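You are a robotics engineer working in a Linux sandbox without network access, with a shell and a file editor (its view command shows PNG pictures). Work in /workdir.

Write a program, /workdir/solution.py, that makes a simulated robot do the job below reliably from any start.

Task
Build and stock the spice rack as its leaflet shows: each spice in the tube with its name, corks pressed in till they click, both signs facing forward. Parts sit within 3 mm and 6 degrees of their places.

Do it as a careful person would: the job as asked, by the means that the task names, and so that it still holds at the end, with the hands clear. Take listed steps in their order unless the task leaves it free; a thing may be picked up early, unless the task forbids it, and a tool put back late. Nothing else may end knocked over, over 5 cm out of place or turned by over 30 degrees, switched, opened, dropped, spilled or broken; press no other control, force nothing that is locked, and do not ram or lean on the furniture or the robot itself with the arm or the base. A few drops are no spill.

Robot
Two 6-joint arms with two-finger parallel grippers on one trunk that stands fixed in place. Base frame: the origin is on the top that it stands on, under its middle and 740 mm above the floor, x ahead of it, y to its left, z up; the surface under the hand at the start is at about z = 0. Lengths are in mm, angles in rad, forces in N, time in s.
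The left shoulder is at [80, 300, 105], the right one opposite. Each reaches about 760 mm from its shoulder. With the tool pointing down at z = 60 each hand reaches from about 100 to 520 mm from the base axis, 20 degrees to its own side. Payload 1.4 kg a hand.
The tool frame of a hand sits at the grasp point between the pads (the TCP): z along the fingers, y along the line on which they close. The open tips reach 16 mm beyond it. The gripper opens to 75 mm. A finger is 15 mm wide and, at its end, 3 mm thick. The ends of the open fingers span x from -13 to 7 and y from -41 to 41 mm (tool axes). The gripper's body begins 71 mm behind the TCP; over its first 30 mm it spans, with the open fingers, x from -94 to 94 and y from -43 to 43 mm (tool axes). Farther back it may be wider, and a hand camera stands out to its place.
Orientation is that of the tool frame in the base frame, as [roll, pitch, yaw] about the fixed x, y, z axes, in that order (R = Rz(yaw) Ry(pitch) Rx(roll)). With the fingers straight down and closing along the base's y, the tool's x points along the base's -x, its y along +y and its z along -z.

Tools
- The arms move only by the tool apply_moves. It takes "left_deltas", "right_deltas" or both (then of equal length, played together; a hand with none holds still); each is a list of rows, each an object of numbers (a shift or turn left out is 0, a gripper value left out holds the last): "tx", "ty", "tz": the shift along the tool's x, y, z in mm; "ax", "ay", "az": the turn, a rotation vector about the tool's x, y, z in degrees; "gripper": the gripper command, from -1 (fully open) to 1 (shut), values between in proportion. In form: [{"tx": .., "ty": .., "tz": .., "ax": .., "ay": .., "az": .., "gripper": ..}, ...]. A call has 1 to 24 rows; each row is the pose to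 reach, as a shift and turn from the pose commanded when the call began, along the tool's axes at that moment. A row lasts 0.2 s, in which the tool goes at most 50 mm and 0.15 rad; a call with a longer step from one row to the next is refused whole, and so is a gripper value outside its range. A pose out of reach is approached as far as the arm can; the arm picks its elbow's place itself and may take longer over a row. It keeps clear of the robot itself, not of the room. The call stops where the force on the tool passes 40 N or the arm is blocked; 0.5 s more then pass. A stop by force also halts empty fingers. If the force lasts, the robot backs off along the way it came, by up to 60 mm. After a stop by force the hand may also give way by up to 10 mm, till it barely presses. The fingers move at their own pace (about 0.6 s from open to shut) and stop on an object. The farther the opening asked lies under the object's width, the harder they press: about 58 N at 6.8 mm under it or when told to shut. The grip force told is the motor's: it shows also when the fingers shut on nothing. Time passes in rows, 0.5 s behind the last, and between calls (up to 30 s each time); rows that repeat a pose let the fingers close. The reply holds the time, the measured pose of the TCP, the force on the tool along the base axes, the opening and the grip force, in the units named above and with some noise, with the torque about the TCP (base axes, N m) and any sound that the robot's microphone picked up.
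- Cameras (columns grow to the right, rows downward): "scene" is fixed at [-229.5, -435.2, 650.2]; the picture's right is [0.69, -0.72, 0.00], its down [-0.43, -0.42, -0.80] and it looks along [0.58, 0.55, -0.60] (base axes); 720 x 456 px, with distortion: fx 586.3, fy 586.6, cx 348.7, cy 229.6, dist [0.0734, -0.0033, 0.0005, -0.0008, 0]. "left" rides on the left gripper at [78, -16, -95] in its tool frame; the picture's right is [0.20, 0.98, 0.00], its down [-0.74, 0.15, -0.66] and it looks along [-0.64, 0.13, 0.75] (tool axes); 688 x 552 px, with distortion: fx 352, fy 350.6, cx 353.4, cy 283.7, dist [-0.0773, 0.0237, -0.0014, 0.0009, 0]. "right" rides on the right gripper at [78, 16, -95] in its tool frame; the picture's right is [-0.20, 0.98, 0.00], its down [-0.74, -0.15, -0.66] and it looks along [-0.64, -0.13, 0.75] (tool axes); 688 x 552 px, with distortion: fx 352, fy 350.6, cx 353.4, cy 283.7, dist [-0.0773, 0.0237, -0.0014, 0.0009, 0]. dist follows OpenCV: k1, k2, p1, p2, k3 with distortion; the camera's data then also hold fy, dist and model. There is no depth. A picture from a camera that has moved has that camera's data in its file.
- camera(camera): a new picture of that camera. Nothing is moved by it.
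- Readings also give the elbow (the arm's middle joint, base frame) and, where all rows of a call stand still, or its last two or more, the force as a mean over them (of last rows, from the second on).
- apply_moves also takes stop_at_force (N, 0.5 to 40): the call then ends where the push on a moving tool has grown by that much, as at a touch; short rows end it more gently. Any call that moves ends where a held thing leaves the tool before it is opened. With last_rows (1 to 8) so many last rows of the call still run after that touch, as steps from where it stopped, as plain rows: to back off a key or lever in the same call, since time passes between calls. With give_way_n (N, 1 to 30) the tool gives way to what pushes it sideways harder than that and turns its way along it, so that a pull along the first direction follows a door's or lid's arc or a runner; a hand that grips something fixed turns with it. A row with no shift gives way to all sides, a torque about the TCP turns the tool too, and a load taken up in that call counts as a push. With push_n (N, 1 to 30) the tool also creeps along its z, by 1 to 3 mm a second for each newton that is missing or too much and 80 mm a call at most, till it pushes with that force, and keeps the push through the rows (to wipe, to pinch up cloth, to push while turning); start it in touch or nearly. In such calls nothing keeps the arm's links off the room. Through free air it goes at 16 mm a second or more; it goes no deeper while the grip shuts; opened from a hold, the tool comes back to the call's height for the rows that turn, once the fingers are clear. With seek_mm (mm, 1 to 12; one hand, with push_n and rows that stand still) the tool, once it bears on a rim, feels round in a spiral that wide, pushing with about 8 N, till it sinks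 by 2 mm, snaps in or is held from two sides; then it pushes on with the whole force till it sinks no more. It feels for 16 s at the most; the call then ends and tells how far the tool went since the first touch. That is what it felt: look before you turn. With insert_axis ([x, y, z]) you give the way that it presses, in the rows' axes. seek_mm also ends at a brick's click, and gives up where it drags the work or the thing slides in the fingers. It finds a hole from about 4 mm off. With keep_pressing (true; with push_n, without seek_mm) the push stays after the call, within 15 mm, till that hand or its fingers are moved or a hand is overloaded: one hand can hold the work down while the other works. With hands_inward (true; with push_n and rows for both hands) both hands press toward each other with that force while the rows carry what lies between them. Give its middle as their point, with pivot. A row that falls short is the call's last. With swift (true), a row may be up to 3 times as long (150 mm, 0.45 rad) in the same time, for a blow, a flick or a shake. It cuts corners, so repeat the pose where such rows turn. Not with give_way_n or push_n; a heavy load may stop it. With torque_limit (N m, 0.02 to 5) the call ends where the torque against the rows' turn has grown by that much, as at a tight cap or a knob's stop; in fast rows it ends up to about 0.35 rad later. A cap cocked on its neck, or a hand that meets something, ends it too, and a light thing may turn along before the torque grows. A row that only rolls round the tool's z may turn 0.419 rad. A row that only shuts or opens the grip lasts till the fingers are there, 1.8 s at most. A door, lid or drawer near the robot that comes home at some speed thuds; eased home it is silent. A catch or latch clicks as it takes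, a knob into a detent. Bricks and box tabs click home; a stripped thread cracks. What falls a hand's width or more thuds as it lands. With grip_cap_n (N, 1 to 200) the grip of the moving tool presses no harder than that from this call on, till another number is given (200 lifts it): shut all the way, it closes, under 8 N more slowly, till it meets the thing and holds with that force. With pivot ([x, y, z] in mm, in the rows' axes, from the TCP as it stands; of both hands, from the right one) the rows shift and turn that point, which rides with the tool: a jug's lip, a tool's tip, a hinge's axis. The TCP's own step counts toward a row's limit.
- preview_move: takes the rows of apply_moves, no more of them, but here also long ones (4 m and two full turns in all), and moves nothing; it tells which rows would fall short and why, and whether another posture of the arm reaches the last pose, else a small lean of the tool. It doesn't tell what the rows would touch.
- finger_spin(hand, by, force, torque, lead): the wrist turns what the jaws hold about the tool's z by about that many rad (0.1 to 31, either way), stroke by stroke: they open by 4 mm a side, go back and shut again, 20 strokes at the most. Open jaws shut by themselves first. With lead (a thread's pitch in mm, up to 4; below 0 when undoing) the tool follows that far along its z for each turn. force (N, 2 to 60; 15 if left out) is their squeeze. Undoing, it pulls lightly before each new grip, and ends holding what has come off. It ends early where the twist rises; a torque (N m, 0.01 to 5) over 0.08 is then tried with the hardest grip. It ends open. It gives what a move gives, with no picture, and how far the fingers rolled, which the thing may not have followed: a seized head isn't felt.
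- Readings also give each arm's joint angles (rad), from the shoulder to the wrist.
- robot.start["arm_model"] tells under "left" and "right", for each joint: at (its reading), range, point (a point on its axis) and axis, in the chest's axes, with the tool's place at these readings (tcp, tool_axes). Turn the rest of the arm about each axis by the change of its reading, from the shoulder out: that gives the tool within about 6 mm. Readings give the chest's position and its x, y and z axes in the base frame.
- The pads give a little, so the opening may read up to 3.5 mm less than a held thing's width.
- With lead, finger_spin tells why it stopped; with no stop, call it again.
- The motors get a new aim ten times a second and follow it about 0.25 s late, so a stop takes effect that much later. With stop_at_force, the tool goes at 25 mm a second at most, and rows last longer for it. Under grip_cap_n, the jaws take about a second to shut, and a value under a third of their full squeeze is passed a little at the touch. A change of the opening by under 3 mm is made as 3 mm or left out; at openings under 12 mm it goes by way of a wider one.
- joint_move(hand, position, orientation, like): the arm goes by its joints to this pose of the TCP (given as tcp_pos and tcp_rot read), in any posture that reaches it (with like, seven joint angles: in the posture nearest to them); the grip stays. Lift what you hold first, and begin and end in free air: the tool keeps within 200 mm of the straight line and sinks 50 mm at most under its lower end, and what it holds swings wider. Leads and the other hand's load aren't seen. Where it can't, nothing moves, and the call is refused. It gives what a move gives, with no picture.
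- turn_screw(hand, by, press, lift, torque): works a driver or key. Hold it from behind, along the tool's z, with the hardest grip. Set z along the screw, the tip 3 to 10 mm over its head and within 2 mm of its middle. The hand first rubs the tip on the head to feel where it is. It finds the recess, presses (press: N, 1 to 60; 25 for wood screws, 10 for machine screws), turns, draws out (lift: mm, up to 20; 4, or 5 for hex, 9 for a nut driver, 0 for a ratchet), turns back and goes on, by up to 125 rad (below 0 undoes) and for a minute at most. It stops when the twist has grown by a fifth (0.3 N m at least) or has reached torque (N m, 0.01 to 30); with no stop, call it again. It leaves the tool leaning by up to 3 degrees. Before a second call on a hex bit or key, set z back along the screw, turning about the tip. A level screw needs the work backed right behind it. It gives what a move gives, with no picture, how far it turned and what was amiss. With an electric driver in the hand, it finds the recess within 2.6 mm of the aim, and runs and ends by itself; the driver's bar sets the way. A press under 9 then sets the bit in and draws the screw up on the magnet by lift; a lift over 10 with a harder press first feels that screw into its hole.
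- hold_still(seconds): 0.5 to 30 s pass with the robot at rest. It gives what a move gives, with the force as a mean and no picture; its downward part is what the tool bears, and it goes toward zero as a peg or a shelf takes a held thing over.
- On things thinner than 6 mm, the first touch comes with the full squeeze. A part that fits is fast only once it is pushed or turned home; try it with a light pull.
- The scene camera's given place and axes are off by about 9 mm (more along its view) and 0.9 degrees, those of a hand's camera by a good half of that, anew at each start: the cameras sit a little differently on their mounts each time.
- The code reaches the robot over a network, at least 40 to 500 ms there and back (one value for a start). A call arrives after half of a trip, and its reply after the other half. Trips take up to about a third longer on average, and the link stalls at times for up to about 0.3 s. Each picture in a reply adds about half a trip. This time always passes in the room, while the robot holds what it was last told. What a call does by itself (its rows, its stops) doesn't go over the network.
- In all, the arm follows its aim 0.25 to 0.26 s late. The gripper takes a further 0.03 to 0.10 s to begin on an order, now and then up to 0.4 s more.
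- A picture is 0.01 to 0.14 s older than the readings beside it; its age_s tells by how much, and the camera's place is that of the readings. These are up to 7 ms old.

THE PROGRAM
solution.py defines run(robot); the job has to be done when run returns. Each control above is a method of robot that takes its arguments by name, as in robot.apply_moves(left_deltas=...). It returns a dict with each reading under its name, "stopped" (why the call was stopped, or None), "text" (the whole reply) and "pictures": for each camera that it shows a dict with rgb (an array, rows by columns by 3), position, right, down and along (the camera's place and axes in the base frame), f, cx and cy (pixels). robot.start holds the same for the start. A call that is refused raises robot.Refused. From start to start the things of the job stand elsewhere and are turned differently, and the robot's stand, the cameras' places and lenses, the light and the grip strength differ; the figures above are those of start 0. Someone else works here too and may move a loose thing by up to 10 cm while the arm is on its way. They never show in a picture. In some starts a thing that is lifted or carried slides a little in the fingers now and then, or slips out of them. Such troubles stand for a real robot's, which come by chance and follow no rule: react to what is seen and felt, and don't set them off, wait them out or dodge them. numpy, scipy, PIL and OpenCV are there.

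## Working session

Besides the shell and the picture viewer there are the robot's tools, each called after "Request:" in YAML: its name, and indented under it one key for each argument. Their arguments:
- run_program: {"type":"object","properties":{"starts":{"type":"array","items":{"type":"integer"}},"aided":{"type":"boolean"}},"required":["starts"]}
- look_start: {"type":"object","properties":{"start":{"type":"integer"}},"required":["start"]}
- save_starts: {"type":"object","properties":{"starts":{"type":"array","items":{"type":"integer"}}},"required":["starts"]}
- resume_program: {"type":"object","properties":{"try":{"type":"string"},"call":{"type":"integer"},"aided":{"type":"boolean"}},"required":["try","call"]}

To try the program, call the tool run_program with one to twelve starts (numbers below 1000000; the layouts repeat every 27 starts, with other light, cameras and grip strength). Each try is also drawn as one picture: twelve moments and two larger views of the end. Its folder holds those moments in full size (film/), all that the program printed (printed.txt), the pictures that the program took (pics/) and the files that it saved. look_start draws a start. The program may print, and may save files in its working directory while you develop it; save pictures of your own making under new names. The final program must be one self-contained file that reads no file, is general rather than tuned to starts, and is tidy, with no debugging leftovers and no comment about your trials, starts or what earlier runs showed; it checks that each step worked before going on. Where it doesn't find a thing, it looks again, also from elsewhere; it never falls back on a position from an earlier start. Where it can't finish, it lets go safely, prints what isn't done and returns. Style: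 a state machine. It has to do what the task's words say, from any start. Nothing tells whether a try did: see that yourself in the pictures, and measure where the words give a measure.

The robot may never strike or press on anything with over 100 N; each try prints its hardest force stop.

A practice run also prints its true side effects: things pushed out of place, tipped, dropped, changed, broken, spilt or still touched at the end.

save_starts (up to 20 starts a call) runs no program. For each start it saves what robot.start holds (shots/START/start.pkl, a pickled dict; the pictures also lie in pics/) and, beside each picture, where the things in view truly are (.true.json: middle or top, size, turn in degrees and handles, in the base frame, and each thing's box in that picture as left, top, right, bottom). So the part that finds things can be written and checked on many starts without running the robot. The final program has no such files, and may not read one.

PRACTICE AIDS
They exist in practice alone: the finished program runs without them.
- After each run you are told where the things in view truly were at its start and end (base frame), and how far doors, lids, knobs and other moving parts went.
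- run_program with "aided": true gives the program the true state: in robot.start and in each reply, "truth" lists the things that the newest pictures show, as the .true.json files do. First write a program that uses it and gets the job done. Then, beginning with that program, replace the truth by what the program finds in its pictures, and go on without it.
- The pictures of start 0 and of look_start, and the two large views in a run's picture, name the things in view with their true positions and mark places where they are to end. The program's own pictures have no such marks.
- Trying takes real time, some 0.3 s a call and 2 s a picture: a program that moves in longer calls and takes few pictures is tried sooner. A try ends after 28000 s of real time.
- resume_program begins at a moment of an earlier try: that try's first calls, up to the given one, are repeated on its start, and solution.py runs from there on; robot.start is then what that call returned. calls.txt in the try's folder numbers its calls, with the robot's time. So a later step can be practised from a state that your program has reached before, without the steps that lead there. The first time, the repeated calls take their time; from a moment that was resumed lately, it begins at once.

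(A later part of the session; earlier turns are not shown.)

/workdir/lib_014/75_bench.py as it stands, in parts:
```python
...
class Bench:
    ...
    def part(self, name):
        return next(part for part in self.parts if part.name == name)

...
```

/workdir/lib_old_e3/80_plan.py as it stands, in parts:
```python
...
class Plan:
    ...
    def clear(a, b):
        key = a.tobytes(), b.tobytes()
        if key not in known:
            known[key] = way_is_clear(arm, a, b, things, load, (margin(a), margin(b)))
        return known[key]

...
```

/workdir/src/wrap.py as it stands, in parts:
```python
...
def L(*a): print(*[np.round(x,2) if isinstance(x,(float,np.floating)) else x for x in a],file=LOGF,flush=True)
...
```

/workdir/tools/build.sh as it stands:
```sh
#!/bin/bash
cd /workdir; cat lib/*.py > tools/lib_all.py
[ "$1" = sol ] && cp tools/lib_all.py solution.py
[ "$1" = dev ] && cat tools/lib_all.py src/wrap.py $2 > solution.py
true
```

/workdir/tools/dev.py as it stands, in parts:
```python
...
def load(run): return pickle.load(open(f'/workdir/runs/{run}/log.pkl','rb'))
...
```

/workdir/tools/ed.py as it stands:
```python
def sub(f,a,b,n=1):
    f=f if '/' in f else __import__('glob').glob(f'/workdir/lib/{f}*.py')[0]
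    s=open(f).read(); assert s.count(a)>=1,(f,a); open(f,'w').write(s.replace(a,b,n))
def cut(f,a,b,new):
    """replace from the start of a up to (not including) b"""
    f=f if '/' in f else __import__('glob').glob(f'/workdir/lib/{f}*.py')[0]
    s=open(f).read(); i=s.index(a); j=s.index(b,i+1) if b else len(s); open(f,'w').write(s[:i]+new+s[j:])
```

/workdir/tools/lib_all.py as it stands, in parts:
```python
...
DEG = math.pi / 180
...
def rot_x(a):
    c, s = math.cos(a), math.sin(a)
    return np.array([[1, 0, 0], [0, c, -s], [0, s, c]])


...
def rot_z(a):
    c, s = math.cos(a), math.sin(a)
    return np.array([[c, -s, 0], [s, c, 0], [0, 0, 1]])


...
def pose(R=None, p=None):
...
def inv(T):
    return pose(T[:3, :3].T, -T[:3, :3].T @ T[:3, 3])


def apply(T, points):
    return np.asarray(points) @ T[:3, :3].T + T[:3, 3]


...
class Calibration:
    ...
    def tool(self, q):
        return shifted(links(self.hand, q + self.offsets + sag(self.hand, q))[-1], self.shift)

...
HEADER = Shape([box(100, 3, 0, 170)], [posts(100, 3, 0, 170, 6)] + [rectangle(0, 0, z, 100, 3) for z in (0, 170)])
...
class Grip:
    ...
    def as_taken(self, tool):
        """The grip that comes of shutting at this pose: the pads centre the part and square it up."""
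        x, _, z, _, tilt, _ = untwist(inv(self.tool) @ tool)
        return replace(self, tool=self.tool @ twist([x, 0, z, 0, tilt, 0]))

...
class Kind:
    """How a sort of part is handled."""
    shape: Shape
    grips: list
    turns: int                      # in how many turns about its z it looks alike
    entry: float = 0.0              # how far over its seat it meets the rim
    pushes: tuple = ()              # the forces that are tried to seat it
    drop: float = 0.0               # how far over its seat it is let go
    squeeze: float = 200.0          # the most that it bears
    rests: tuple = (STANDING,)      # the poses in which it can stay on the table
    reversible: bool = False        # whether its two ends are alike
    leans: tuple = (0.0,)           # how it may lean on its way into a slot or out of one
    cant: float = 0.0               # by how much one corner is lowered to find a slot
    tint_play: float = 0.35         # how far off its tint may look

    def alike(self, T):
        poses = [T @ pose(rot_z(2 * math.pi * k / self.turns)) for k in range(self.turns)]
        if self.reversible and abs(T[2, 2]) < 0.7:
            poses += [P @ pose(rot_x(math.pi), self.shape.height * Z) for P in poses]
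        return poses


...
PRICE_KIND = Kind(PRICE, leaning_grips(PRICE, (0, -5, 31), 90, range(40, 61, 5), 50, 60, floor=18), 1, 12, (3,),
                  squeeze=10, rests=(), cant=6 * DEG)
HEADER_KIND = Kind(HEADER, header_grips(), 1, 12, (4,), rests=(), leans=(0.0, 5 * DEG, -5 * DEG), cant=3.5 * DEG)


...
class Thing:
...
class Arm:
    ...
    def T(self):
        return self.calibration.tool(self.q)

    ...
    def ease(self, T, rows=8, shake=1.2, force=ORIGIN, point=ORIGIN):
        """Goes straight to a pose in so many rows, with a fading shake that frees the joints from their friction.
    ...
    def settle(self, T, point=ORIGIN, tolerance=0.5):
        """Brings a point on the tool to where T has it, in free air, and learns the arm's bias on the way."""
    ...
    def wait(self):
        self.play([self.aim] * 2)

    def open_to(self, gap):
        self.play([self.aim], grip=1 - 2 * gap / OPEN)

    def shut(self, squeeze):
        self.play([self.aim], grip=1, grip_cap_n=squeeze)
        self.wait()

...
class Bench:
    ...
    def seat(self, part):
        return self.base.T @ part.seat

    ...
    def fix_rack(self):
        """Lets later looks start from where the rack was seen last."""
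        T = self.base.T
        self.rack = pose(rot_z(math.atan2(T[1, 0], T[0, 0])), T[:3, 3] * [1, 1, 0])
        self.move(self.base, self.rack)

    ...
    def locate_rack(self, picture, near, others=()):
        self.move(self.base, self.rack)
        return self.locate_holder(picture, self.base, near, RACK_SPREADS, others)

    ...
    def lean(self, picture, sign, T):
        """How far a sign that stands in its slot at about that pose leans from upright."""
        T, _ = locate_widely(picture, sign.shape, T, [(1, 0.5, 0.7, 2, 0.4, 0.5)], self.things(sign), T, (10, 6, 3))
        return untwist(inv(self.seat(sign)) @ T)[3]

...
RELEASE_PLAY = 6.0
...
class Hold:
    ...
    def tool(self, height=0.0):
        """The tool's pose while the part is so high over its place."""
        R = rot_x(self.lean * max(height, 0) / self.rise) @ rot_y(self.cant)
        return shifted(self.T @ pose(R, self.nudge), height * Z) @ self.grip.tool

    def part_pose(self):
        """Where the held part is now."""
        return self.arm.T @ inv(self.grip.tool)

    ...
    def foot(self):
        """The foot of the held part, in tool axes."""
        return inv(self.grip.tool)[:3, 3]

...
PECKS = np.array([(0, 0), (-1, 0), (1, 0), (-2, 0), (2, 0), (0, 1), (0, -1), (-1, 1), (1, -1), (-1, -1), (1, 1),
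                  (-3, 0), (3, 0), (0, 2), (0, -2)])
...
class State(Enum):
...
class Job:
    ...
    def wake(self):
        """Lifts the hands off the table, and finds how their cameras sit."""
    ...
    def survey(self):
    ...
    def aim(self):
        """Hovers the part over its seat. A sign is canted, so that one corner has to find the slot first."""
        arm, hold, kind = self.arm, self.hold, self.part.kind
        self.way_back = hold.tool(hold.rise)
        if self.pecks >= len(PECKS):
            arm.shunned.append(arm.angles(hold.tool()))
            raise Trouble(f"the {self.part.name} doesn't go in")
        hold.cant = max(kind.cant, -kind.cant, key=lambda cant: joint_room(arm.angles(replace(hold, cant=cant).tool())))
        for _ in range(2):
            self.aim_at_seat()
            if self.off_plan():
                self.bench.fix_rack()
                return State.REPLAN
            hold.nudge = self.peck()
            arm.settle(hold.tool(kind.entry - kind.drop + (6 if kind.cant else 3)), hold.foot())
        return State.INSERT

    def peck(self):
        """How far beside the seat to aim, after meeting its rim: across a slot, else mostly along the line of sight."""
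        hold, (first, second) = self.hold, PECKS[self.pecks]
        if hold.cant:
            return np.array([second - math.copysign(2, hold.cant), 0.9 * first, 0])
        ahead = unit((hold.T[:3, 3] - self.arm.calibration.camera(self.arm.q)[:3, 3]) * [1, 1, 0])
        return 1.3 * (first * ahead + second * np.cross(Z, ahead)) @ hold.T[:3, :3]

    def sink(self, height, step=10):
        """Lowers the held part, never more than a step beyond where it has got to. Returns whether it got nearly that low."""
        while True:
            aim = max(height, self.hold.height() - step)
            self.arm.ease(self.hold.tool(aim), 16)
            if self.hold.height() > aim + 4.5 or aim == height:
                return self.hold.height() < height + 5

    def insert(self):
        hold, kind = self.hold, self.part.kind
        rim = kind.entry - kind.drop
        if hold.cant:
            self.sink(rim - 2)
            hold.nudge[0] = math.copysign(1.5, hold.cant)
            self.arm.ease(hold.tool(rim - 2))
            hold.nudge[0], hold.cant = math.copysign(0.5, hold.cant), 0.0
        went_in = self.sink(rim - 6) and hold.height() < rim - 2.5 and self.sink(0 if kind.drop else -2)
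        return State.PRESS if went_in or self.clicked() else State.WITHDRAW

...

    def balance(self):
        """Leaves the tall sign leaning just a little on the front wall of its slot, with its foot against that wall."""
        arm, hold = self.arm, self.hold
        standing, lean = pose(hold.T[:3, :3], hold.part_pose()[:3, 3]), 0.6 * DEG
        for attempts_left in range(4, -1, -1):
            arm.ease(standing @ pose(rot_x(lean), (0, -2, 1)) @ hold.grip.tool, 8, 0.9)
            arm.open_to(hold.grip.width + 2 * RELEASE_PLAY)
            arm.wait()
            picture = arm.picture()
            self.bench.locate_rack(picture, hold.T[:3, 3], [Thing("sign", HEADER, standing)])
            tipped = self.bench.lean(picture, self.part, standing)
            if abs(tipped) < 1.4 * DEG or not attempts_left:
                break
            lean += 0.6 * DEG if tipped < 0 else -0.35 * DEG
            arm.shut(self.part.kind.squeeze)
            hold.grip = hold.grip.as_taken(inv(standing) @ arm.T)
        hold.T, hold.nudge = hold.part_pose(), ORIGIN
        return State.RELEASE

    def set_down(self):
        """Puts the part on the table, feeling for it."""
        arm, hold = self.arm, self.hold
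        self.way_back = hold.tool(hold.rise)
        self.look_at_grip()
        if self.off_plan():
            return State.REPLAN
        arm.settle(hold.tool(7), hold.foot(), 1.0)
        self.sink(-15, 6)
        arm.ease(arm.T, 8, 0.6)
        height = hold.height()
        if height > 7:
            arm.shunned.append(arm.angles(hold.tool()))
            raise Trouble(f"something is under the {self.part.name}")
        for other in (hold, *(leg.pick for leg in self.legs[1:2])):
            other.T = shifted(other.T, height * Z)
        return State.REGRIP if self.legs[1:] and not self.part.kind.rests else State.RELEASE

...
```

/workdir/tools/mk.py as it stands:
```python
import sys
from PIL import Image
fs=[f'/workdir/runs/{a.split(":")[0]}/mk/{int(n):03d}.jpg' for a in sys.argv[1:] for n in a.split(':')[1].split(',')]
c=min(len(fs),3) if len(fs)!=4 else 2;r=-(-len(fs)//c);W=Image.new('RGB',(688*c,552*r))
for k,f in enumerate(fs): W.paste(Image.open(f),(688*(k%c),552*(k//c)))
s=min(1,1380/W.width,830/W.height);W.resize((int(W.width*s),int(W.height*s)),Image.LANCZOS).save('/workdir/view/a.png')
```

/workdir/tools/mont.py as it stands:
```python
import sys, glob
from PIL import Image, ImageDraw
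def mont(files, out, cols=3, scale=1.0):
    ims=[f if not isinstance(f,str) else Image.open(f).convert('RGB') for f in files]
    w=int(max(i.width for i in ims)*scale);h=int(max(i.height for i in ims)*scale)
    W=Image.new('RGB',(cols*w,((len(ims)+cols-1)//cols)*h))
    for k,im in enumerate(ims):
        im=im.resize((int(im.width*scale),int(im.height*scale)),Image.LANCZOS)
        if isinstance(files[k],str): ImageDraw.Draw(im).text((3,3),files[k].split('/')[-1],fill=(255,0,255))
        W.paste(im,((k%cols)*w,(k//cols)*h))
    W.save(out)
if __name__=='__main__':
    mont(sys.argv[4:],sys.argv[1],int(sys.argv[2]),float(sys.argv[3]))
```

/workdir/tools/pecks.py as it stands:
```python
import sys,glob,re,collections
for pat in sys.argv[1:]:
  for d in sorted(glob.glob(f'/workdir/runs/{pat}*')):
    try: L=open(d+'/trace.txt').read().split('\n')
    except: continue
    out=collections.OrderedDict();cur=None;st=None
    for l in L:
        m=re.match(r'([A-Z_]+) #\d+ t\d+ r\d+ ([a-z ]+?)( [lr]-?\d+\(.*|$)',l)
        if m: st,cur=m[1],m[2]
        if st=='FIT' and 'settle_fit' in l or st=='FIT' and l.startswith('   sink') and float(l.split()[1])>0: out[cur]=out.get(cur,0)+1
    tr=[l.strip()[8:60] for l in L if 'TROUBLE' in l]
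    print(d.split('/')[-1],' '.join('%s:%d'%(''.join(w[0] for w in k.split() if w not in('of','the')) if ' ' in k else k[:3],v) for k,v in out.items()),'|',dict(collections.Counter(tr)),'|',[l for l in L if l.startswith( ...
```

Request:
run_program:
  starts: [27,28,29,33]
  aided: true

```text
start 27: the program ran to its end; ended at 1393 s after 450 calls; force stops 0; side effects: rack sign is still touched; picture: runs/021_start27/film.png
truly, at the start (base frame, mm): rack base middle [405.0, 62.0, 11.0], turned -81.0 degrees; top rail middle [188.0, 114.0, 6.0], turned 159.0 degrees; rack upright middle [339.0, -115.0, 42.0], turned -82.0 degrees; rack upright middle [346.0, -171.0, 42.0], turned -82.0 degrees; red-labelled tube middle [369.0, 361.0, 53.0], turned 61.0 degrees; long cinnamon bark middle [436.0, 243.0, 45.0], turned -89.0 degrees; blue-labelled tube middle [435.0, 303.0, 58.0], turned -89.0 degrees; vanilla pod bundle middle [346.0, 242.0, 47.0], turned -89.0 degrees; green-labelled tube middle [124.0, 221.0, 53.0], turned -127.0 degrees; lemongrass stalk middle [256.0, 241.0, 47.0], turned -89.0 degrees; header sign middle [416.0, -133.0, 90.0], turned -82.0 degrees; price sign middle [276.0, -152.0, 23.0], turned -82.0 degrees; cork stopper middle [218.0, -3.0, 13.0], turned -83.0 degrees; cork stopper middle [133.0, -118.0, 13.0], turned -126.0 degrees; cork stopper middle [144.0, -56.0, 13.0], turned -90.0 degrees; iron bridge middle [410.0, -315.0, 27.0], turned -90.0 degrees
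truly, at the end (base frame, mm): rack base middle [405.0, 64.0, 11.0], turned -80.0 degrees; top rail middle [188.0, 114.0, 6.0], turned 159.0 degrees; rack upright middle [339.0, -115.0, 42.0], turned -82.0 degrees; rack upright middle [346.0, -171.0, 42.0], turned -82.0 degrees; long cinnamon bark middle [436.0, 243.0, 45.0], turned -89.0 degrees; blue-labelled tube middle [435.0, 303.0, 58.0], turned -89.0 degrees; vanilla pod bundle middle [346.0, 242.0, 47.0], turned -89.0 degrees; green-labelled tube middle [124.0, 221.0, 53.0], turned -127.0 degrees; lemongrass stalk middle [256.0, 241.0, 47.0], turned -89.0 degrees; header sign middle [438.0, 70.0, 95.0], turned -81.0 degrees; price sign middle [276.0, -152.0, 23.0], turned -82.0 degrees; cork stopper middle [218.0, -3.0, 13.0], turned -83.0 degrees; cork stopper middle [133.0, -118.0, 13.0], turned -126.0 degrees; cork stopper middle [144.0, -56.0, 13.0], turned -90.0 degrees; rack leaflet middle [608.0, 152.0, 133.0], turned -91.0 degrees; filling stand middle [345.0, 273.0, 9.0], turned -89.0 degrees

start 28: the program crashed; ended at 3519 s after 873 calls; force stops 0; side effects: rack sign is still touched; picture: runs/021_start28/film.png
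truly, at the start (base frame, mm): rack base middle [396.0, 180.0, 11.0], turned -78.0 degrees; top rail middle [166.0, 106.0, 6.0], turned 170.0 degrees; rack upright middle [360.0, -10.0, 42.0], turned -78.0 degrees; rack upright middle [372.0, -65.0, 42.0], turned -78.0 degrees; red-labelled tube middle [137.0, 399.0, 53.0], turned -97.0 degrees; long cinnamon bark middle [427.0, 349.0, 45.0], turned -90.0 degrees; blue-labelled tube middle [381.0, 463.0, 53.0], turned 5.0 degrees; vanilla pod bundle middle [337.0, 349.0, 47.0], turned -90.0 degrees; green-labelled tube middle [293.0, 203.0, 53.0], turned 147.0 degrees; lemongrass stalk middle [247.0, 349.0, 47.0], turned -90.0 degrees; price sign middle [301.0, -52.0, 23.0], turned -78.0 degrees; cork stopper middle [180.0, -38.0, 13.0], turned -60.0 degrees; cork stopper middle [231.0, -95.0, 13.0], turned 14.0 degrees; cork stopper middle [148.0, -173.0, 13.0], turned 99.0 degrees; burr spindle middle [465.0, -250.0, 64.0], turned -90.0 degrees; iron bridge middle [410.0, -215.0, 27.0], turned -90.0 degrees
truly, at the end (base frame, mm): rack base middle [397.0, 179.0, 11.0], turned -78.0 degrees; top rail middle [166.0, 106.0, 6.0], turned 170.0 degrees; rack upright middle [360.0, -10.0, 42.0], turned -78.0 degrees; red-labelled tube middle [137.0, 399.0, 53.0], turned -97.0 degrees; long cinnamon bark middle [427.0, 349.0, 45.0], turned -90.0 degrees; blue-labelled tube middle [381.0, 463.0, 53.0], turned 5.0 degrees; vanilla pod bundle middle [337.0, 349.0, 47.0], turned -90.0 degrees; green-labelled tube middle [293.0, 203.0, 53.0], turned 147.0 degrees; lemongrass stalk middle [247.0, 349.0, 47.0], turned -90.0 degrees; header sign middle [335.0, 570.0, 86.0], turned 78.0 degrees; price sign middle [301.0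, -52.0, 23.0], turned -78.0 degrees; cork stopper middle [180.0, -38.0, 13.0], turned -60.0 degrees; cork stopper middle [231.0, -95.0, 13.0], turned 14.0 degrees; cork stopper middle [148.0, -173.0, 13.0], turned 99.0 degrees; filling stand middle [337.0, 380.0, 9.0], turned -90.0 degrees; napkin middle [128.0, 617.0, 17.0], its own corners [[145.0, 659.0, 1.0], [205.0, 631.0, 13.0], [173.0, 582.0, 10.0], [17.0, 643.0, 1.0]], 30% lying open
Traceback (most recent call last):
  File "solution.py", line 2730, in run
    try: HOOK(job)
         ~~~~^^^^^
  File "solution.py", line 2753, in HOOK
    try: state=getattr(job,state.name.lower())()
               ~~~~~~~~~~~~~~~~~~~~~~~~~~~~~~~^^
  File "solution.py", line 2693, in g
    if ST.get('tr',0)>LIMIT[0] or NC[0]>LIMIT[1] or os.path.exists('/workdir/STOP'): raise Abort('dev limit')
                                                                                     ^^^^^^^^^^^^^^^^^^^^^^^^
<run_path>.Abort: dev limit

start 29: the program ran to its end; ended at 1269 s after 448 calls; force stops 0; side effects: rack sign is still touched; picture: runs/021_start29/film.png
truly, at the start (base frame, mm): rack base middle [398.0, 189.0, 11.0], turned -75.0 degrees; top rail middle [238.0, 64.0, 6.0], turned -95.0 degrees; red-labelled tube middle [261.0, 277.0, 53.0], turned -27.0 degrees; long cinnamon bark middle [427.0, 349.0, 45.0], turned -90.0 degrees; blue-labelled tube middle [458.0, 455.0, 53.0], turned -74.0 degrees; vanilla pod bundle middle [337.0, 349.0, 47.0], turned -90.0 degrees; green-labelled tube middle [167.0, 316.0, 53.0], turned 1.0 degrees; lemongrass stalk middle [247.0, 349.0, 47.0], turned -90.0 degrees; header sign middle [450.0, -24.0, 90.0], turned -87.0 degrees; cork stopper middle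 [139.0, -160.0, 13.0], turned 161.0 degrees; cork stopper middle [357.0, -184.0, 13.0], turned 97.0 degrees; cork stopper middle [120.0, 145.0, 13.0], turned 175.0 degrees; burr spindle middle [465.0, -250.0, 64.0], turned -90.0 degrees; iron bridge middle [410.0, -215.0, 27.0], turned -90.0 degrees; walnut mill box middle [402.0, -410.0, 67.0], turned -90.0 degrees; spindle stand middle [437.0, -215.0, 12.0], turned -90.0 degrees
truly, at the end (base frame, mm): rack base middle [398.0, 189.0, 11.0], turned -75.0 degrees; top rail middle [238.0, 64.0, 6.0], turned -95.0 degrees; rack upright middle [374.0, 1.0, 42.0], turned -87.0 degrees; rack upright middle [377.0, -55.0, 42.0], turned -87.0 degrees; red-labelled tube middle [261.0, 277.0, 53.0], turned -27.0 degrees; long cinnamon bark middle [427.0, 349.0, 45.0], turned -90.0 degrees; blue-labelled tube middle [458.0, 455.0, 53.0], turned -74.0 degrees; vanilla pod bundle middle [337.0, 349.0, 47.0], turned -90.0 degrees; green-labelled tube middle [167.0, 316.0, 53.0], turned 1.0 degrees; lemongrass stalk middle [247.0, 349.0, 47.0], turned -90.0 degrees; header sign middle [430.0, 199.0, 95.0], turned -75.0 degrees; price sign middle [309.0, -30.0, 23.0], turned -87.0 degrees; cork stopper middle [139.0, -160.0, 13.0], turned 161.0 degrees; rack leaflet middle [626.0, 227.0, 133.0], turned -88.0 degrees; filling stand middle [337.0, 380.0, 9.0], turned -90.0 degrees; card stand middle [381.0, -27.0, 20.0], turned -87.0 degrees

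start 33: the program ran to its end; ended at 1483 s after 484 calls; force stops 0; side effects: rack sign is still touched; picture: runs/021_start33/film.png
truly, at the start (base frame, mm): rack base middle [376.0, 388.0, 11.0], turned -107.0 degrees; top rail middle [203.0, 378.0, 6.0], turned -55.0 degrees; rack upright middle [375.0, 204.0, 42.0], turned -91.0 degrees; rack upright middle [374.0, 148.0, 42.0], turned -91.0 degrees; red-labelled tube middle [92.0, 531.0, 53.0], turned 87.0 degrees; long cinnamon bark middle [409.0, 561.0, 45.0], turned -93.0 degrees; blue-labelled tube middle [338.0, 670.0, 53.0], turned -169.0 degrees; vanilla pod bundle middle [319.0, 566.0, 47.0], turned -93.0 degrees; green-labelled tube middle [78.0, 459.0, 53.0], turned -144.0 degrees; lemongrass stalk middle [229.0, 571.0, 47.0], turned -93.0 degrees; header sign middle [448.0, 174.0, 90.0], turned -91.0 degrees; price sign middle [307.0, 177.0, 23.0], turned -91.0 degrees; cork stopper middle [234.0, 122.0, 13.0], turned 118.0 degrees; cork stopper middle [122.0, 93.0, 13.0], turned -150.0 degrees; cork stopper middle [102.0, 172.0, 13.0], turned 105.0 degrees; steel crank middle [367.0, -381.0, 9.0], turned -90.0 degrees
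truly, at the end (base frame, mm): rack base middle [376.0, 388.0, 11.0], turned -107.0 degrees; top rail middle [203.0, 378.0, 6.0], turned -55.0 degrees; rack upright middle [375.0, 204.0, 42.0], turned -91.0 degrees; rack upright middle [374.0, 148.0, 42.0], turned -91.0 degrees; red-labelled tube middle [92.0, 531.0, 53.0], turned 87.0 degrees; long cinnamon bark middle [409.0, 561.0, 45.0], turned -93.0 degrees; blue-labelled tube middle [338.0, 670.0, 53.0], turned -169.0 degrees; vanilla pod bundle middle [319.0, 566.0, 47.0], turned -93.0 degrees; green-labelled tube middle [78.0, 459.0, 53.0], turned -144.0 degrees; lemongrass stalk middle [229.0, 571.0, 47.0], turned -93.0 degrees; header sign middle [409.0, 378.0, 95.0], turned -107.0 degrees; price sign middle [307.0, 177.0, 23.0], turned -91.0 degrees; cork stopper middle [122.0, 93.0, 13.0], turned -150.0 degrees; cork stopper middle [102.0, 172.0, 13.0], turned 105.0 degrees; rack leaflet middle [609.0, 468.0, 133.0], turned -88.0 degrees; card stand middle [379.0, 176.0, 20.0], turned -91.0 degrees
header sign: found
```

```bash
cd /workdir && for s in 27 29 33; do grep GRIP runs/021_start$s/trace.txt; grep TRIAL runs/021_start$s/trace.txt | sort -s -k2,2 | cut -c7-; done; grep -v -E "^    [a-z_]+ +sup|   pic" runs/021_start28/trace.txt | head -70 | cut -c1-170
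```

```text
GRIP [ -4.2  -0.2 139.1  -0.    2.3  -0. ]
v0 true [ 0.4 -0.6  0. ] tool [ 0.1  1.1  0.5  0.1 -0.   0.1] #106
v0 true [-1.4 -5.4  0. ] tool [ 0.6  0.1  0.5 -0.1 -0.2 -0.1] #195
v0 true [-0.7 -1.5  0. ] tool [ 0.5 -0.3  0.6  0.1 -0.2  0. ] #283
v0 true [-1.  -3.4  0. ] tool [ 0.   0.4  0.8  0.3 -0.3  0.1] #367
v1 true [-0.4 -5.6  0. ] tool [ 0.3  0.3  0.5 -0.   0.  -0. ] #121
v1 true [-0.7 -1.5  0. ] tool [ 0.5  0.2  0.5  0.3 -0.1 -0.2] #207
v1 true [-0.7 -1.5  0. ] tool [ 0.  -0.   0.6  0.  -0.2  0.1] #295
v1 true [-1.4 -5.4  0. ] tool [ 0.9 -0.4  0.5  0.2 -0.3 -0.2] #379
v2 true [-0.7 -1.5  0. ] tool [ 0.4  0.1  0.6  0.4  0.1 -0. ] #136
v2 true [-1.9 -2.3  0. ] tool [ 0.1 -1.8  0.5  1.  -0.1 -0. ] #222
v2 true [-0.7 -1.5  0. ] tool [ 0.4 -0.6  0.4  0.3 -0.1  0.1] #310
v2 true [-0.7 -1.5  0. ] tool [ 0.2  0.2  0.4  0.5 -0.1  0.2] #397
v3 true [-0.4  6.6  0. ] tool [ 0.4  2.7  0.8 -0.9  0.2 -0.2] #148
v3 true [-0.4  6.6  0. ] tool [ 0.2  2.   1.4 -0.7 -0.1 -0.2] #237
v3 true [-1.4  6.7  0. ] tool [ 1.1  2.1  0.6 -1.  -0.1  0.1] #322
v3 true [-1.6  5.8  0. ] tool [ 0.3  2.3  0.1 -1.   0.1  0.1] #409
v4 true [-1.6 -0.3  0. ] tool [ 0.7  0.3  0.6  0.  -0.   0. ] #164
v4 true [-0.7 -1.5  0. ] tool [ 0.3  0.1  0.7  0.2  0.1 -0.2] #253
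v4 true [-0.7 -1.5  0. ] tool [-0.4  0.  -0.8 -0.  -0.1 -0.1] #338
v4 true [-0.4 -5.6  0. ] tool [-0.   0.6  0.4  0.4 -0.2  0. ] #425
v5 true [-0.7 -1.5  0. ] tool [-0.8 -7.  -0.7  2.8 -0.  -0.1] #180
v5 true [-0.9 -2.5  0. ] tool [ 0.  -8.7  0.1  2.9 -0.1  0. ] #269
v5 true [-1.7 -1.3  0. ] tool [-0.3 -7.1 -0.3  3.1 -0.2 -0. ] #354
v5 true [-0.7 -1.5  0. ] tool [-0.7 -7.  -1.5  2.8 -0.1  0.1] #441
GRIP [ -3.   -0.  135.   -0.    2.4  -0. ]
v0 true [ 0.4 -6.1  0. ] tool [-0.7  0.1  0.4  0.1  0.   0.1] #104
v0 true [-1.5 -5.6  0. ] tool [-0.2  0.1  0.7  0.1  0.1 -0. ] #191
v0 true [-0.5 -1.8  0. ] tool [-0.8 -1.  -0.   0.2  0.   0.1] #277
v0 true [ 0.4 -6.1  0. ] tool [ 0.1 -0.3  0.5  0.1 -0.1  0.3] #365
v1 true [ 1.4 -6.4  0. ] tool [ 0.2 -0.1  0.3  0.1  0.  -0.1] #116
v1 true [ 0.4 -6.1  0. ] tool [ 0.3 -0.3 -0.   0.1 -0.   0. ] #203
v1 true [-0.5 -5.9  0. ] tool [-1.1 -0.9 -0.4  0.4 -0.1  0. ] #290
v1 true [-0.5 -5.9  0. ] tool [-0.1 -0.7  0.   0.1 -0.1  0. ] #377
v2 true [ 0.4 -6.1  0. ] tool [ 0.9 -1.4 -0.1  0.6  0.  -0.1] #131
v2 true [-0.5 -1.8  0. ] tool [-0.2 -0.8  0.6  0.2  0.   0.2] #218
v2 true [-0.7 -2.7  0. ] tool [ 0.  -1.9 -0.3  0.7 -0.  -0. ] #306
v2 true [ 0.5 -2.   0. ] tool [ 0.9 -1.5  0.1  0.4  0.1  0.2] #392
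v3 true [-0.6  5.5  0. ] tool [-0.5  1.1  0.5 -0.8 -0.   0.1] #145
v3 true [-0.3 -4.9  0. ] tool [-0.5  1.6 -0.1 -0.8  0.1 -0. ] #230
v3 true [-0.6  5.5  0. ] tool [ 0.   1.6 -0.2 -0.9 -0.2  0.1] #320
v3 true [0.6 6.2 0. ] tool [-0.   1.7  0.5 -0.9 -0.   0. ] #405
v4 true [-1.6  5.8  0. ] tool [-0.9 -0.1  0.7  0.   0.2  0. ] #162
v4 true [-0.5 -5.9  0. ] tool [ 0.1 -0.   1.5  0.1  0.2 -0.2] #246
v4 true [-0.2 -0.8  0. ] tool [ 0.7 -0.7  0.2  0.1  0.   0.3] #336
v4 true [ 0.4 -6.1  0. ] tool [ 0.8 -0.6 -0.2 -0.   0.1  0.1] #421
v5 true [-0.5 -1.8  0. ] tool [ 0.9 -7.6 -0.1  3.1 -0.2 -0.1] #178
v5 true [-0.3 -4.9  0. ] tool [-0.  -7.2 -0.4  2.9  0.2 -0.2] #263
v5 true [ 0.5 -2.   0. ] tool [ 0.6 -8.2 -1.2  2.7  0.1  0. ] #352
v5 true [ 1.4 -6.4  0. ] tool [ 0.5 -7.9 -1.2  2.8  0.1  0.1] #437
REGRIP #115 t311 r255 header sign
GRIP [  0.7  -0.4 132.2  -3.1   0.    0.6]
v0 true [-1.8 -1.1  0. ] tool [ 1.2  0.4  0.2  0.2 -0.1 -0. ] #141
v0 true [ 0.1 -0.5  0. ] tool [ 0.4 -0.4  0.1  0.1 -0.1 -0.1] #228
v0 true [ 0.1 -0.5  0. ] tool [ 0.1  0.5  0.  -0.1 -0.1 -0.2] #315
v0 true [ 1.3 -1.2  0. ] tool [ 0.8  0.   0.2 -0.  -0.1 -0.1] #400
v1 true [-1.5 -2.1  0. ] tool [ 0.5  0.5 -0.3  0.2 -0.1  0. ] #154
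v1 true [-0.9 -0.8  0. ] tool [ 0.1 -0.1 -0.3  0.  -0.  -0.1] #242
v1 true [ 0.4 -1.5  0. ] tool [ 0.   0.3 -0.1  0.  -0.1 -0. ] #327
v1 true [ 0.4 -1.5  0. ] tool [ 0.6 -0.6 -0.2  0.2  0.2 -0.1] #412
v2 true [-0.6 -1.8  0. ] tool [ 0.1 -0.8  0.1  0.4 -0.1 -0. ] #169
v2 true [ 0.1 -0.5  0. ] tool [ 0.9 -0.   0.3  0.3  0.  -0.1] #257
v2 true [ 1.3 -1.2  0. ] tool [ 0.7 -0.7  0.3  0.4 -0.  -0. ] #342
v2 true [ 0.4 -1.5  0. ] tool [ 0.9 -0.8 -0.2  0.4 -0.  -0.1] #428
v3 true [ 0.6 -5.6  0. ] tool [ 0.8  1.4  0.3 -0.6  0.1 -0. ] #183
v3 true [0.9 7.  0. ] tool [ 0.7  1.8  0.1 -0.9 -0.   0. ] #270
v3 true [1.1 2.9 0. ] tool [ 0.7  1.5  0.3 -0.9  0.1 -0.1] #355
v3 true [-0.   6.8  0. ] tool [ 0.5  1.7 -0.1 -0.9  0.1 -0.1] #443
v4 true [ 0.1 -0.5  0. ] tool [-0.2 -0.6  0.6  0.2  0.3  0.1] #199
v4 true [ 0.1 -0.5  0. ] tool [-0.1 -0.2 -0.   0.1 -0.1 -0.2] #286
v4 true [ 0.6 -5.6  0. ] tool [ 0.2  0.4  0.1  0.1  0.  -0.1] #371
v4 true [-0.9 -0.8  0. ] tool [-0.2 -0.1 -0.2  0.  -0.  -0.1] #459
v5 true [-0.6 -1.8  0. ] tool [-0.7 -7.6 -2.   3.1  0.3 -0. ] #215
v5 true [ 0.4 -1.5  0. ] tool [-0.8 -7.4 -0.7  3.   0.3 -0.2] #302
v5 true [ 0.6 -5.6  0. ] tool [-0.5 -7.7 -1.1  3.2  0.2 -0.2] #387
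v5 true [-1.3 -3.   0. ] tool [-0.2 -7.7 -1.   3.   0.3 -0.1] #475
WAKE #0 t0 r0 
SURVEY #20 t27 r16 
   sightings top rail 77@166,106,0(-44,-83)
   sightings header sign 72@440,-22,4(-8,-21)
   sightings left upright 78@362,-9,6(-57,-111) 75@373,-63,6(-49,-105)
   sightings price sign 75@301,-50,5(-27,-76)
   sightings cinnamon 81@248,350,4(-9,-79) 73@429,349,4(-56,-104) 63@339,350,4(-37,-78)
   sightings red tube 72@138,401,1(-66,-101) 70@294,204,0(10,-46) 70@383,464,0(11,40)
   sightings cork of the red tube 74@180,-37,0(-29,-70) 69@231,-94,0(-31,-81) 63@148,-172,0(-28,-75)
   plan header sign l40(0.4,0.8) cpu47
REACH #72 t138 r164 header sign [440.1 -22.2   4.9]
GRASP #75 t175 r176 header sign
   gap 2.2
CARRY #84 t196 r186 header sign
AIM #85 t201 r189 header sign 0
   sink 10.0 True [ 0.6 -5.5 13.3 -3.9 -0.7 -0.3] [2. 0.]
   sink 6.0 False [ 1.1 -8.5 14.6 -1.8 -0.8 -0.3] [-0.5  0. ]
AIM #96 t247 r223 header sign 1
   sink 10.0 True [ 0.4 -3.9 12.6 -3.7 -1.   0. ] [ 2.  -0.9]
   sink 6.0 False [ 1.  -6.8 14.2 -1.5 -0.7 -0.1] [-0.5 -0.9]
AIM #104 t277 r244 header sign 2
   sink 10.0 True [ 0.5 -2.4 13.  -3.7 -0.8  0.3] [2.  0.9]
   sink 6.0 False [ 0.9 -7.3 14.4 -1.6 -0.6 -0. ] [-0.5  0.9]
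AIM #116 t330 r282 header sign 3
   sink 10.0 True [-0.5 -3.1 12.7 -3.7 -1.1 -0.2] [ 2.  -1.8]
   sink 6.0 False [ 0.2 -6.4 14.3 -1.3 -0.8 -0.1] [-0.5 -1.8]
AIM #128 t382 r321 header sign 4
   sink 10.0 True [ 0.5 -3.9 12.6 -3.8 -0.7 -0.1] [2.  1.8]
   sink 6.0 False [ 1.7 -6.6 13.9 -1.6 -0.5 -0.3] [-0.5  1.8]
AIM #140 t434 r360 header sign 5
   sink 10.0 True [-0.2 -4.1 11.7 -3.7 -0.8 -0. ] [3. 0.]
   sink 6.0 False [ 0.7 -5.5 13.  -1.5 -0.6 -0. ] [-0.5  0. ]
AIM #152 t487 r397 header sign 6
   sink 10.0 True [ 0.3 -1.9 12.3 -3.5 -1.  -0. ] [1. 0.]
   sink 6.0 False [ 0.8 -6.8 13.7 -1.5 -0.7 -0. ] [-0.5  0. ]
AIM #161 t522 r426 header sign 7
   sink 10.0 True [ 0.5 -4.6 12.6 -3.6 -1.  -0.1] [ 3.  -0.9]
   sink 6.0 False [ 0.4 -5.5 13.7 -1.2 -0.8  0.1] [-0.5 -0.9]
AIM #170 t558 r455 header sign 8
   sink 10.0 True [ 0.4 -2.5 12.4 -3.8 -0.6  0.1] [1.  0.9]
   sink 6.0 False [ 1.3 -7.7 14.  -1.8 -0.5  0. ] [-0.5  0.9]
AIM #182 t610 r495 header sign 9
   sink 10.0 True [-0.3 -1.9 12.  -3.5 -0.9 -0.2] [ 1.  -0.9]
   sink 6.0 False [ 0.5 -7.1 13.2 -1.7 -0.7 -0.1] [-0.5 -0.9]
AIM #193 t657 r529 header sign 10
   sink 10.0 True [ 1.1 -4.8 12.  -3.7 -1.  -0.2] [3.  0.9]
   sink 6.0 False [ 1.6 -7.7 13.4 -1.7 -0.6 -0.2] [-0.5  0.9]
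AIM #205 t709 r570 header sign 11
   sink 10.0 True [-1.  -3.  12.1 -3.3 -1.1 -0. ] [ 2.  -2.7]
   sink 6.0 False [-0.1 -6.6 13.5 -1.5 -1.  -0.1] [-0.5 -2.7]
AIM #217 t762 r611 header sign 12
   sink 10.0 True [ 0.7 -4.  12.2 -3.8 -0.5 -0. ] [2.  2.7]
   sink 6.0 False [ 1.4 -6.2 13.6 -1.6 -0.1 -0.2] [-0.5  2.7]
AIM #229 t814 r652 header sign 13
   sink 10.0 False [ 2.9 -5.5 19.7 -4.  -1.8  0.2] [4. 0.]
   sink 6.0 False [ 3.7 -4.7 17.6 -1.1 -1.2 -0.1] [-0.5  0. ]
AIM #241 t866 r691 header sign 14
   sink 10.0 True [ 0.3 -0.6 12.  -3.5 -0.7 -0.1] [0. 0.]
   sink 6.0 False [ 1.4 -7.3 12.9 -1.6 -0.6 -0.2] [-0.5  0. ]
AIM #251 t907 r722 header sign 15
  TROUBLE the header sign doesn't go in
RECOVER #251 t907 r722 header sign
   gap 2.2
REPLAN #254 t911 r725 header sign
   plan header sign l40(0.0,6.8) cpu54
CARRY #254 t911 r725 header sign
AIM #255 t912 r726 header sign 0
   sink 10.0 True [ 0.2 -2.2 11.9 -2.8 -3.5 -0.2] [2. 0.]
   sink 6.0 False [ 0.8 -5.7 13.3 -1.  -2.2 -0.2] [-0.5  0. ]
AIM #267 t965 r766 header sign 1
```

```bash
cd /workdir && sed -n '/^REACH #72/,/^AIM #104/p' runs/021_start28/trace.txt | cut -c1-150; ls runs/021_start28/mk | head -12; python tools/mk.py 021_start28:$(ls runs/021_start28/mk | sed -n '3,6p' | sed 's/.jpg//;s/^0*//' | paste -sd,)
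```

```text
REACH #72 t138 r164 header sign [440.1 -22.2   4.9]
   pic 75
    locate_holder sup 0.72 n  73 [-0.8 -0.5  0.3 -0.   0.5 -0.2] w2.5
    spot         sup 0.75 n 110 [ 0.  -0.2 -0.  -0.2 -0.  -0.1] w0.7
GRASP #75 t175 r176 header sign
   pic 79
    locate_holder sup 0.75 n  59 [ 0.4  1.  -0.9 -0.   0.3  0.1] w1.5
    spot         sup 0.84 n  77 [-0.1 -0.   0.3  0.1 -0.1 -0.3] w0.7
   gap 2.2
   pic 84
    look_at_grip sup 0.93 n  54 [ 0.2 -0.  -0.   0.1  0.1  0.3] w2.5
CARRY #84 t196 r186 header sign
AIM #85 t201 r189 header sign 0
   pic 86
    look_at_grip sup 0.94 n  53 [ 1.1 -0.  -0.   0.1  0.2 -0.1] w2.5
    locate_holder sup 0.86 n  89 [-0.5 -0.1 -1.   0.1  0.   0. ] w2.5
   pic 90
    look_at_grip sup 0.94 n  53 [ 0.2 -0.1  0.  -0.   0.1  0. ] w2.5
    locate_holder sup 0.86 n  82 [ 0.1  0.2 -0.6  0.1  0.  -0. ] w2.5
   sink 10.0 True [ 0.6 -5.5 13.3 -3.9 -0.7 -0.3] [2. 0.]
   sink 6.0 False [ 1.1 -8.5 14.6 -1.8 -0.8 -0.3] [-0.5  0. ]
AIM #96 t247 r223 header sign 1
   pic 97
    look_at_grip sup 0.94 n  52 [ 0.9  0.1 -0.   0.1  0.1 -0.1] w2.5
    locate_holder sup 0.83 n  82 [-0.1 -0.1 -0.7  0.1  0.  -0. ] w2.5
   pic 99
    look_at_grip sup 0.94 n  52 [ 0.1 -0.   0.1 -0.1  0.  -0. ] w2.5
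    locate_holder sup 0.84 n  85 [-0.2  0.1 -0.5  0.1  0.  -0. ] w2.5
   sink 10.0 True [ 0.4 -3.9 12.6 -3.7 -1.   0. ] [ 2.  -0.9]
   sink 6.0 False [ 1.  -6.8 14.2 -1.5 -0.7 -0.1] [-0.5 -0.9]
AIM #104 t277 r244 header sign 2
075.jpg
079.jpg
084.jpg
086.jpg
090.jpg
097.jpg
099.jpg
105.jpg
109.jpg
117.jpg
121.jpg
129.jpg
```

View /workdir/view/a.png

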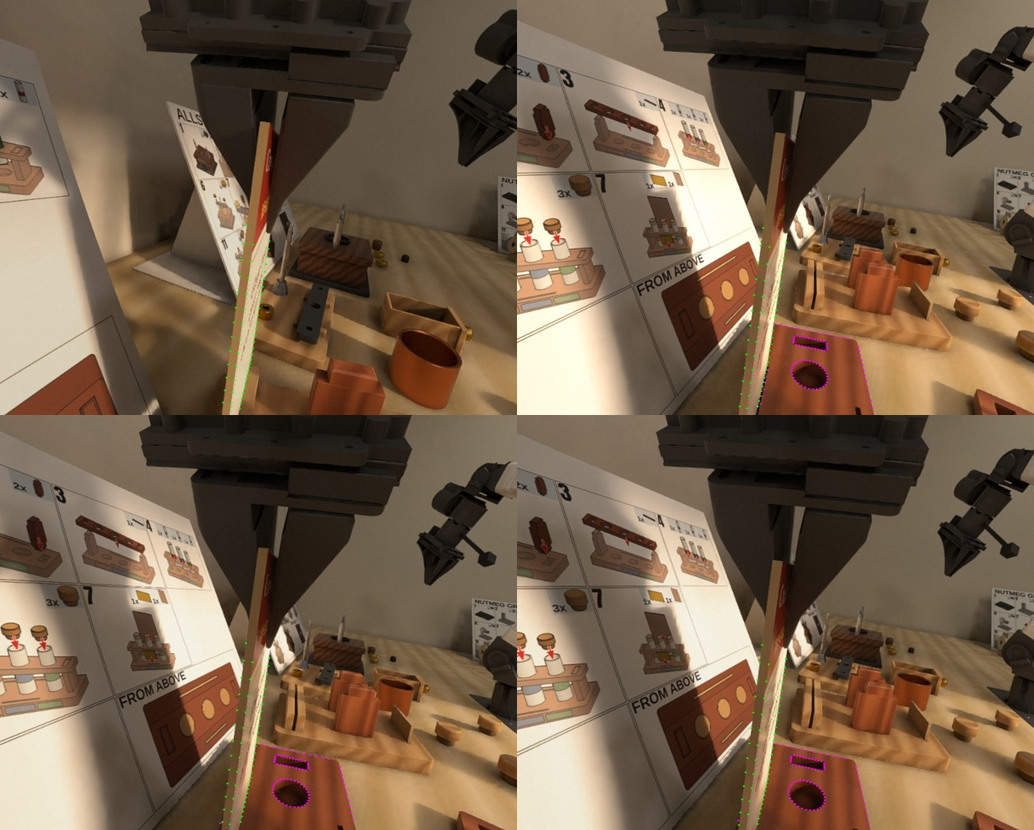

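```bash
cd /workdir && tools/py - <<'EOF'
from dev import *
for n in (86,90,97,99,105,109,117,121,129,133):
    try: d=pickle.load(open(f'/workdir/runs/021_start28/pd/%03d.pkl'%n,'rb'))
    except FileNotFoundError: continue
    t={x['name']:x for x in d['truth']}
    h,b=t.get('header sign'),t.get('rack base')
    if h and b: print(n,((np.array(h['centre'])-b['centre'])@rot_z(b['yaw']*DEG)-[0,35,84]).round(1),h['yaw'],h['tilt'],h['foot_top_z'],b['centre'],b['yaw'])
EOF
python tools/pecks.py 019 2>&1 | tail -15
```

```text
86 [-0.8 -0.1 17. ] -77.0 1 [27.0, 197.0] [396.0, 180.0, 11.0] -78.0
90 [-2.9 -0.6 14. ] -78.0 3 [21.0, 196.0] [396.0, 180.0, 11.0] -78.0
97 [ 1.2 -0.5 14. ] -78.0 2 [23.0, 196.0] [396.0, 180.0, 11.0] -78.0
99 [-0.8 -0.1 12. ] -78.0 5 [18.0, 196.0] [396.0, 180.0, 11.0] -78.0
105 [ 2.9 -1.9 15. ] -78.0 2 [23.0, 197.0] [396.0, 180.0, 11.0] -78.0
109 [-0.8 -0.1 13. ] -78.0 5 [19.0, 197.0] [396.0, 180.0, 11.0] -78.0
117 [ 1.6  1.5 15. ] -77.0 2 [23.0, 196.0] [396.0, 180.0, 11.0] -78.0
121 [-1.  -1.1 14. ] -78.0 5 [20.0, 198.0] [396.0, 180.0, 11.0] -78.0
129 [ 1.8 -2.7 17. ] -78.0 2 [25.0, 198.0] [396.0, 180.0, 11.0] -78.0
133 [-0.8 -0.1 14. ] -78.0 5 [20.0, 198.0] [396.0, 180.0, 11.0] -78.0
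019_start28  | {"something is in the left arm's way": 1, "the left arm didn't get through: it fell short": 3} | ['END t1829 r1173 cpu106 mem341 calls590']
019_start29  | {"the cork of the red tube isn't where it was": 1} | ['END t1886 r1284 cpu108 mem339 calls597']
019_start33  | {} | ['END t1735 r1165 cpu105 mem356 calls547']
019_start45  | {'the top rail has been moved': 1, "the header sign isn't where it was": 1, 'the header sign has been moved': 2} | ['END t1851 r1163 cpu117 mem335 calls618']
019_start46  | {"something is in the left arm's way": 1} | ['END t803 r1058 cpu65 mem357 calls270']
019_start47  | {'the header sign has been moved': 2, "the header sign isn't in its place": 1} | ['END t1917 r1245 cpu132 mem338 calls651']
019_start49  | {"the header sign isn't in its place": 1} | ['END t2152 r1476 cpu107 mem356 calls681']
019_start52  | {"the left arm didn't get through: it fell short": 2} | ['END t1632 r1063 cpu111 mem337 calls565']
019_start53  | {} | ['END t1831 r1248 cpu107 mem338 calls602']
```

```bash
cd /workdir && cat > /tmp/e4.py <<'EOF'
from ed import *
sub('60','''    tint_play: float = 0.35 ''','''    sweep: float = 0.0              # how far that corner is moved to find the slot's end
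    tint_play: float = 0.35 ''')
sub('60',"squeeze=10, rests=(), cant=6 * DEG)","squeeze=10, rests=(), cant=6 * DEG, sweep=2)")
sub('60',"leans=(0.0, 5 * DEG, -5 * DEG), cant=3.5 * DEG)","leans=(0.0, 5 * DEG, -5 * DEG),\n                   cant=6 * DEG, sweep=5)")
sub('90',"arm.settle(hold.tool(kind.entry - kind.drop + (6 if kind.cant else 3)), hold.foot())",
 "arm.settle(hold.tool(kind.entry - kind.drop + kind.cant * kind.shape.solids[0].half[0] + 3), hold.foot())")
sub('90','''        hold, (first, second) = self.hold, PECKS[self.pecks]
        if hold.cant:
            return np.array([second - math.copysign(2, hold.cant), 0.9 * first, 0])''','''        hold, (first, second) = self.hold, PECKS[self.pecks]
        if hold.cant:
            return np.array([self.part.kind.sweep * (second / 2 - np.sign(hold.cant)), 0.9 * first, 0])''')
cut('90','''            self.sink(rim - 2)
''','''        went_in =''','''            self.sink(rim - 1)
            hold.nudge[0] = math.copysign(0.8 * kind.sweep, hold.cant)
            self.arm.ease(hold.tool(rim - 1))
            hold.nudge[0], hold.cant = 0.6 * hold.nudge[0], 0.0
''')
cut('90','    def balance(self):','    def set_down','''    def balance(self):
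        """Stands the tall sign upright with its foot at the slot's front wall, which then keeps it from toppling."""
        arm, hold = self.arm, self.hold
        hold.nudge, lean = apply(inv(hold.T), hold.part_pose()[:3, 3]) * [1, 0, 1], 0.1
        for attempts_left in range(5, -1, -1):
            standing = hold.T @ pose(None, hold.nudge)
            for angle, offset, force in ((-2.5, (0, -2.5, 1), 0), (-2.5, (0, -2.5, 0), 3), (lean, (0, -0.4, 0), 3)):
                arm.ease(standing @ pose(rot_x(angle * DEG), offset) @ hold.grip.tool, 10, 0.6, -force * Z, hold.foot())
            arm.ease(arm.T, 8, 0.6)
            arm.open_to(hold.grip.width + 2 * RELEASE_PLAY)
            arm.wait()
            picture = arm.picture()
            self.bench.locate_rack(picture, hold.T[:3, 3], [Thing("sign", HEADER, standing)])
            tipped = self.bench.lean(picture, self.part, standing)
            if abs(tipped) < 1.2 * DEG or not attempts_left:
                return State.RELEASE
            lean += 0.4 if tipped < 0 else -0.25
            arm.shut(self.part.kind.squeeze)
            hold.grip = hold.grip.as_taken(inv(standing) @ arm.T)

''')
EOF
tools/py /tmp/e4.py; cat > src/hb.py <<'EOF'

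def true_off(job,cam=None):
    job.arm.picture()
    tr=ST.get('truth') or []
    for t in tr: TRUTH[t['name']]=t
    h=[t for t in tr if t['name']=='header sign'];b=TRUTH.get('rack base')
    if not h or b is None: return np.full(3,np.nan)
    R=rot_z(math.atan2(job.bench.rack[1,0],job.bench.rack[0,0]))
    return (np.array(h[0]['centre'])-b['centre'])@R-[0,35,84]
def HOOK(job):
    job.wake();job.survey()
    b=job.bench;header=b.parts[-1];b.base.fitted=True
    for p in b.parts[1:-1]: p.step+=10
    b.parts.sort(key=lambda p:p.step)
    state=State.CHOOSE
    for k in range(7):
        n0=NC[0]
        while state is not State.CHECK:
            if NC[0]>620: raise SystemExit
            try: state=getattr(job,state.name.lower())()
            except Trouble as e: state=State.RECOVER
        o=true_off(job);L('TRIAL',o,'pecks',job.pecks,'calls',NC[0]-n0)
        b.fix_rack();header.fitted=False;header.T=b.seat(header);job.tries.clear();state=State.CHOOSE
    raise SystemExit
EOF
tools/build.sh dev src/hb.py
```

```text
(no output)
```

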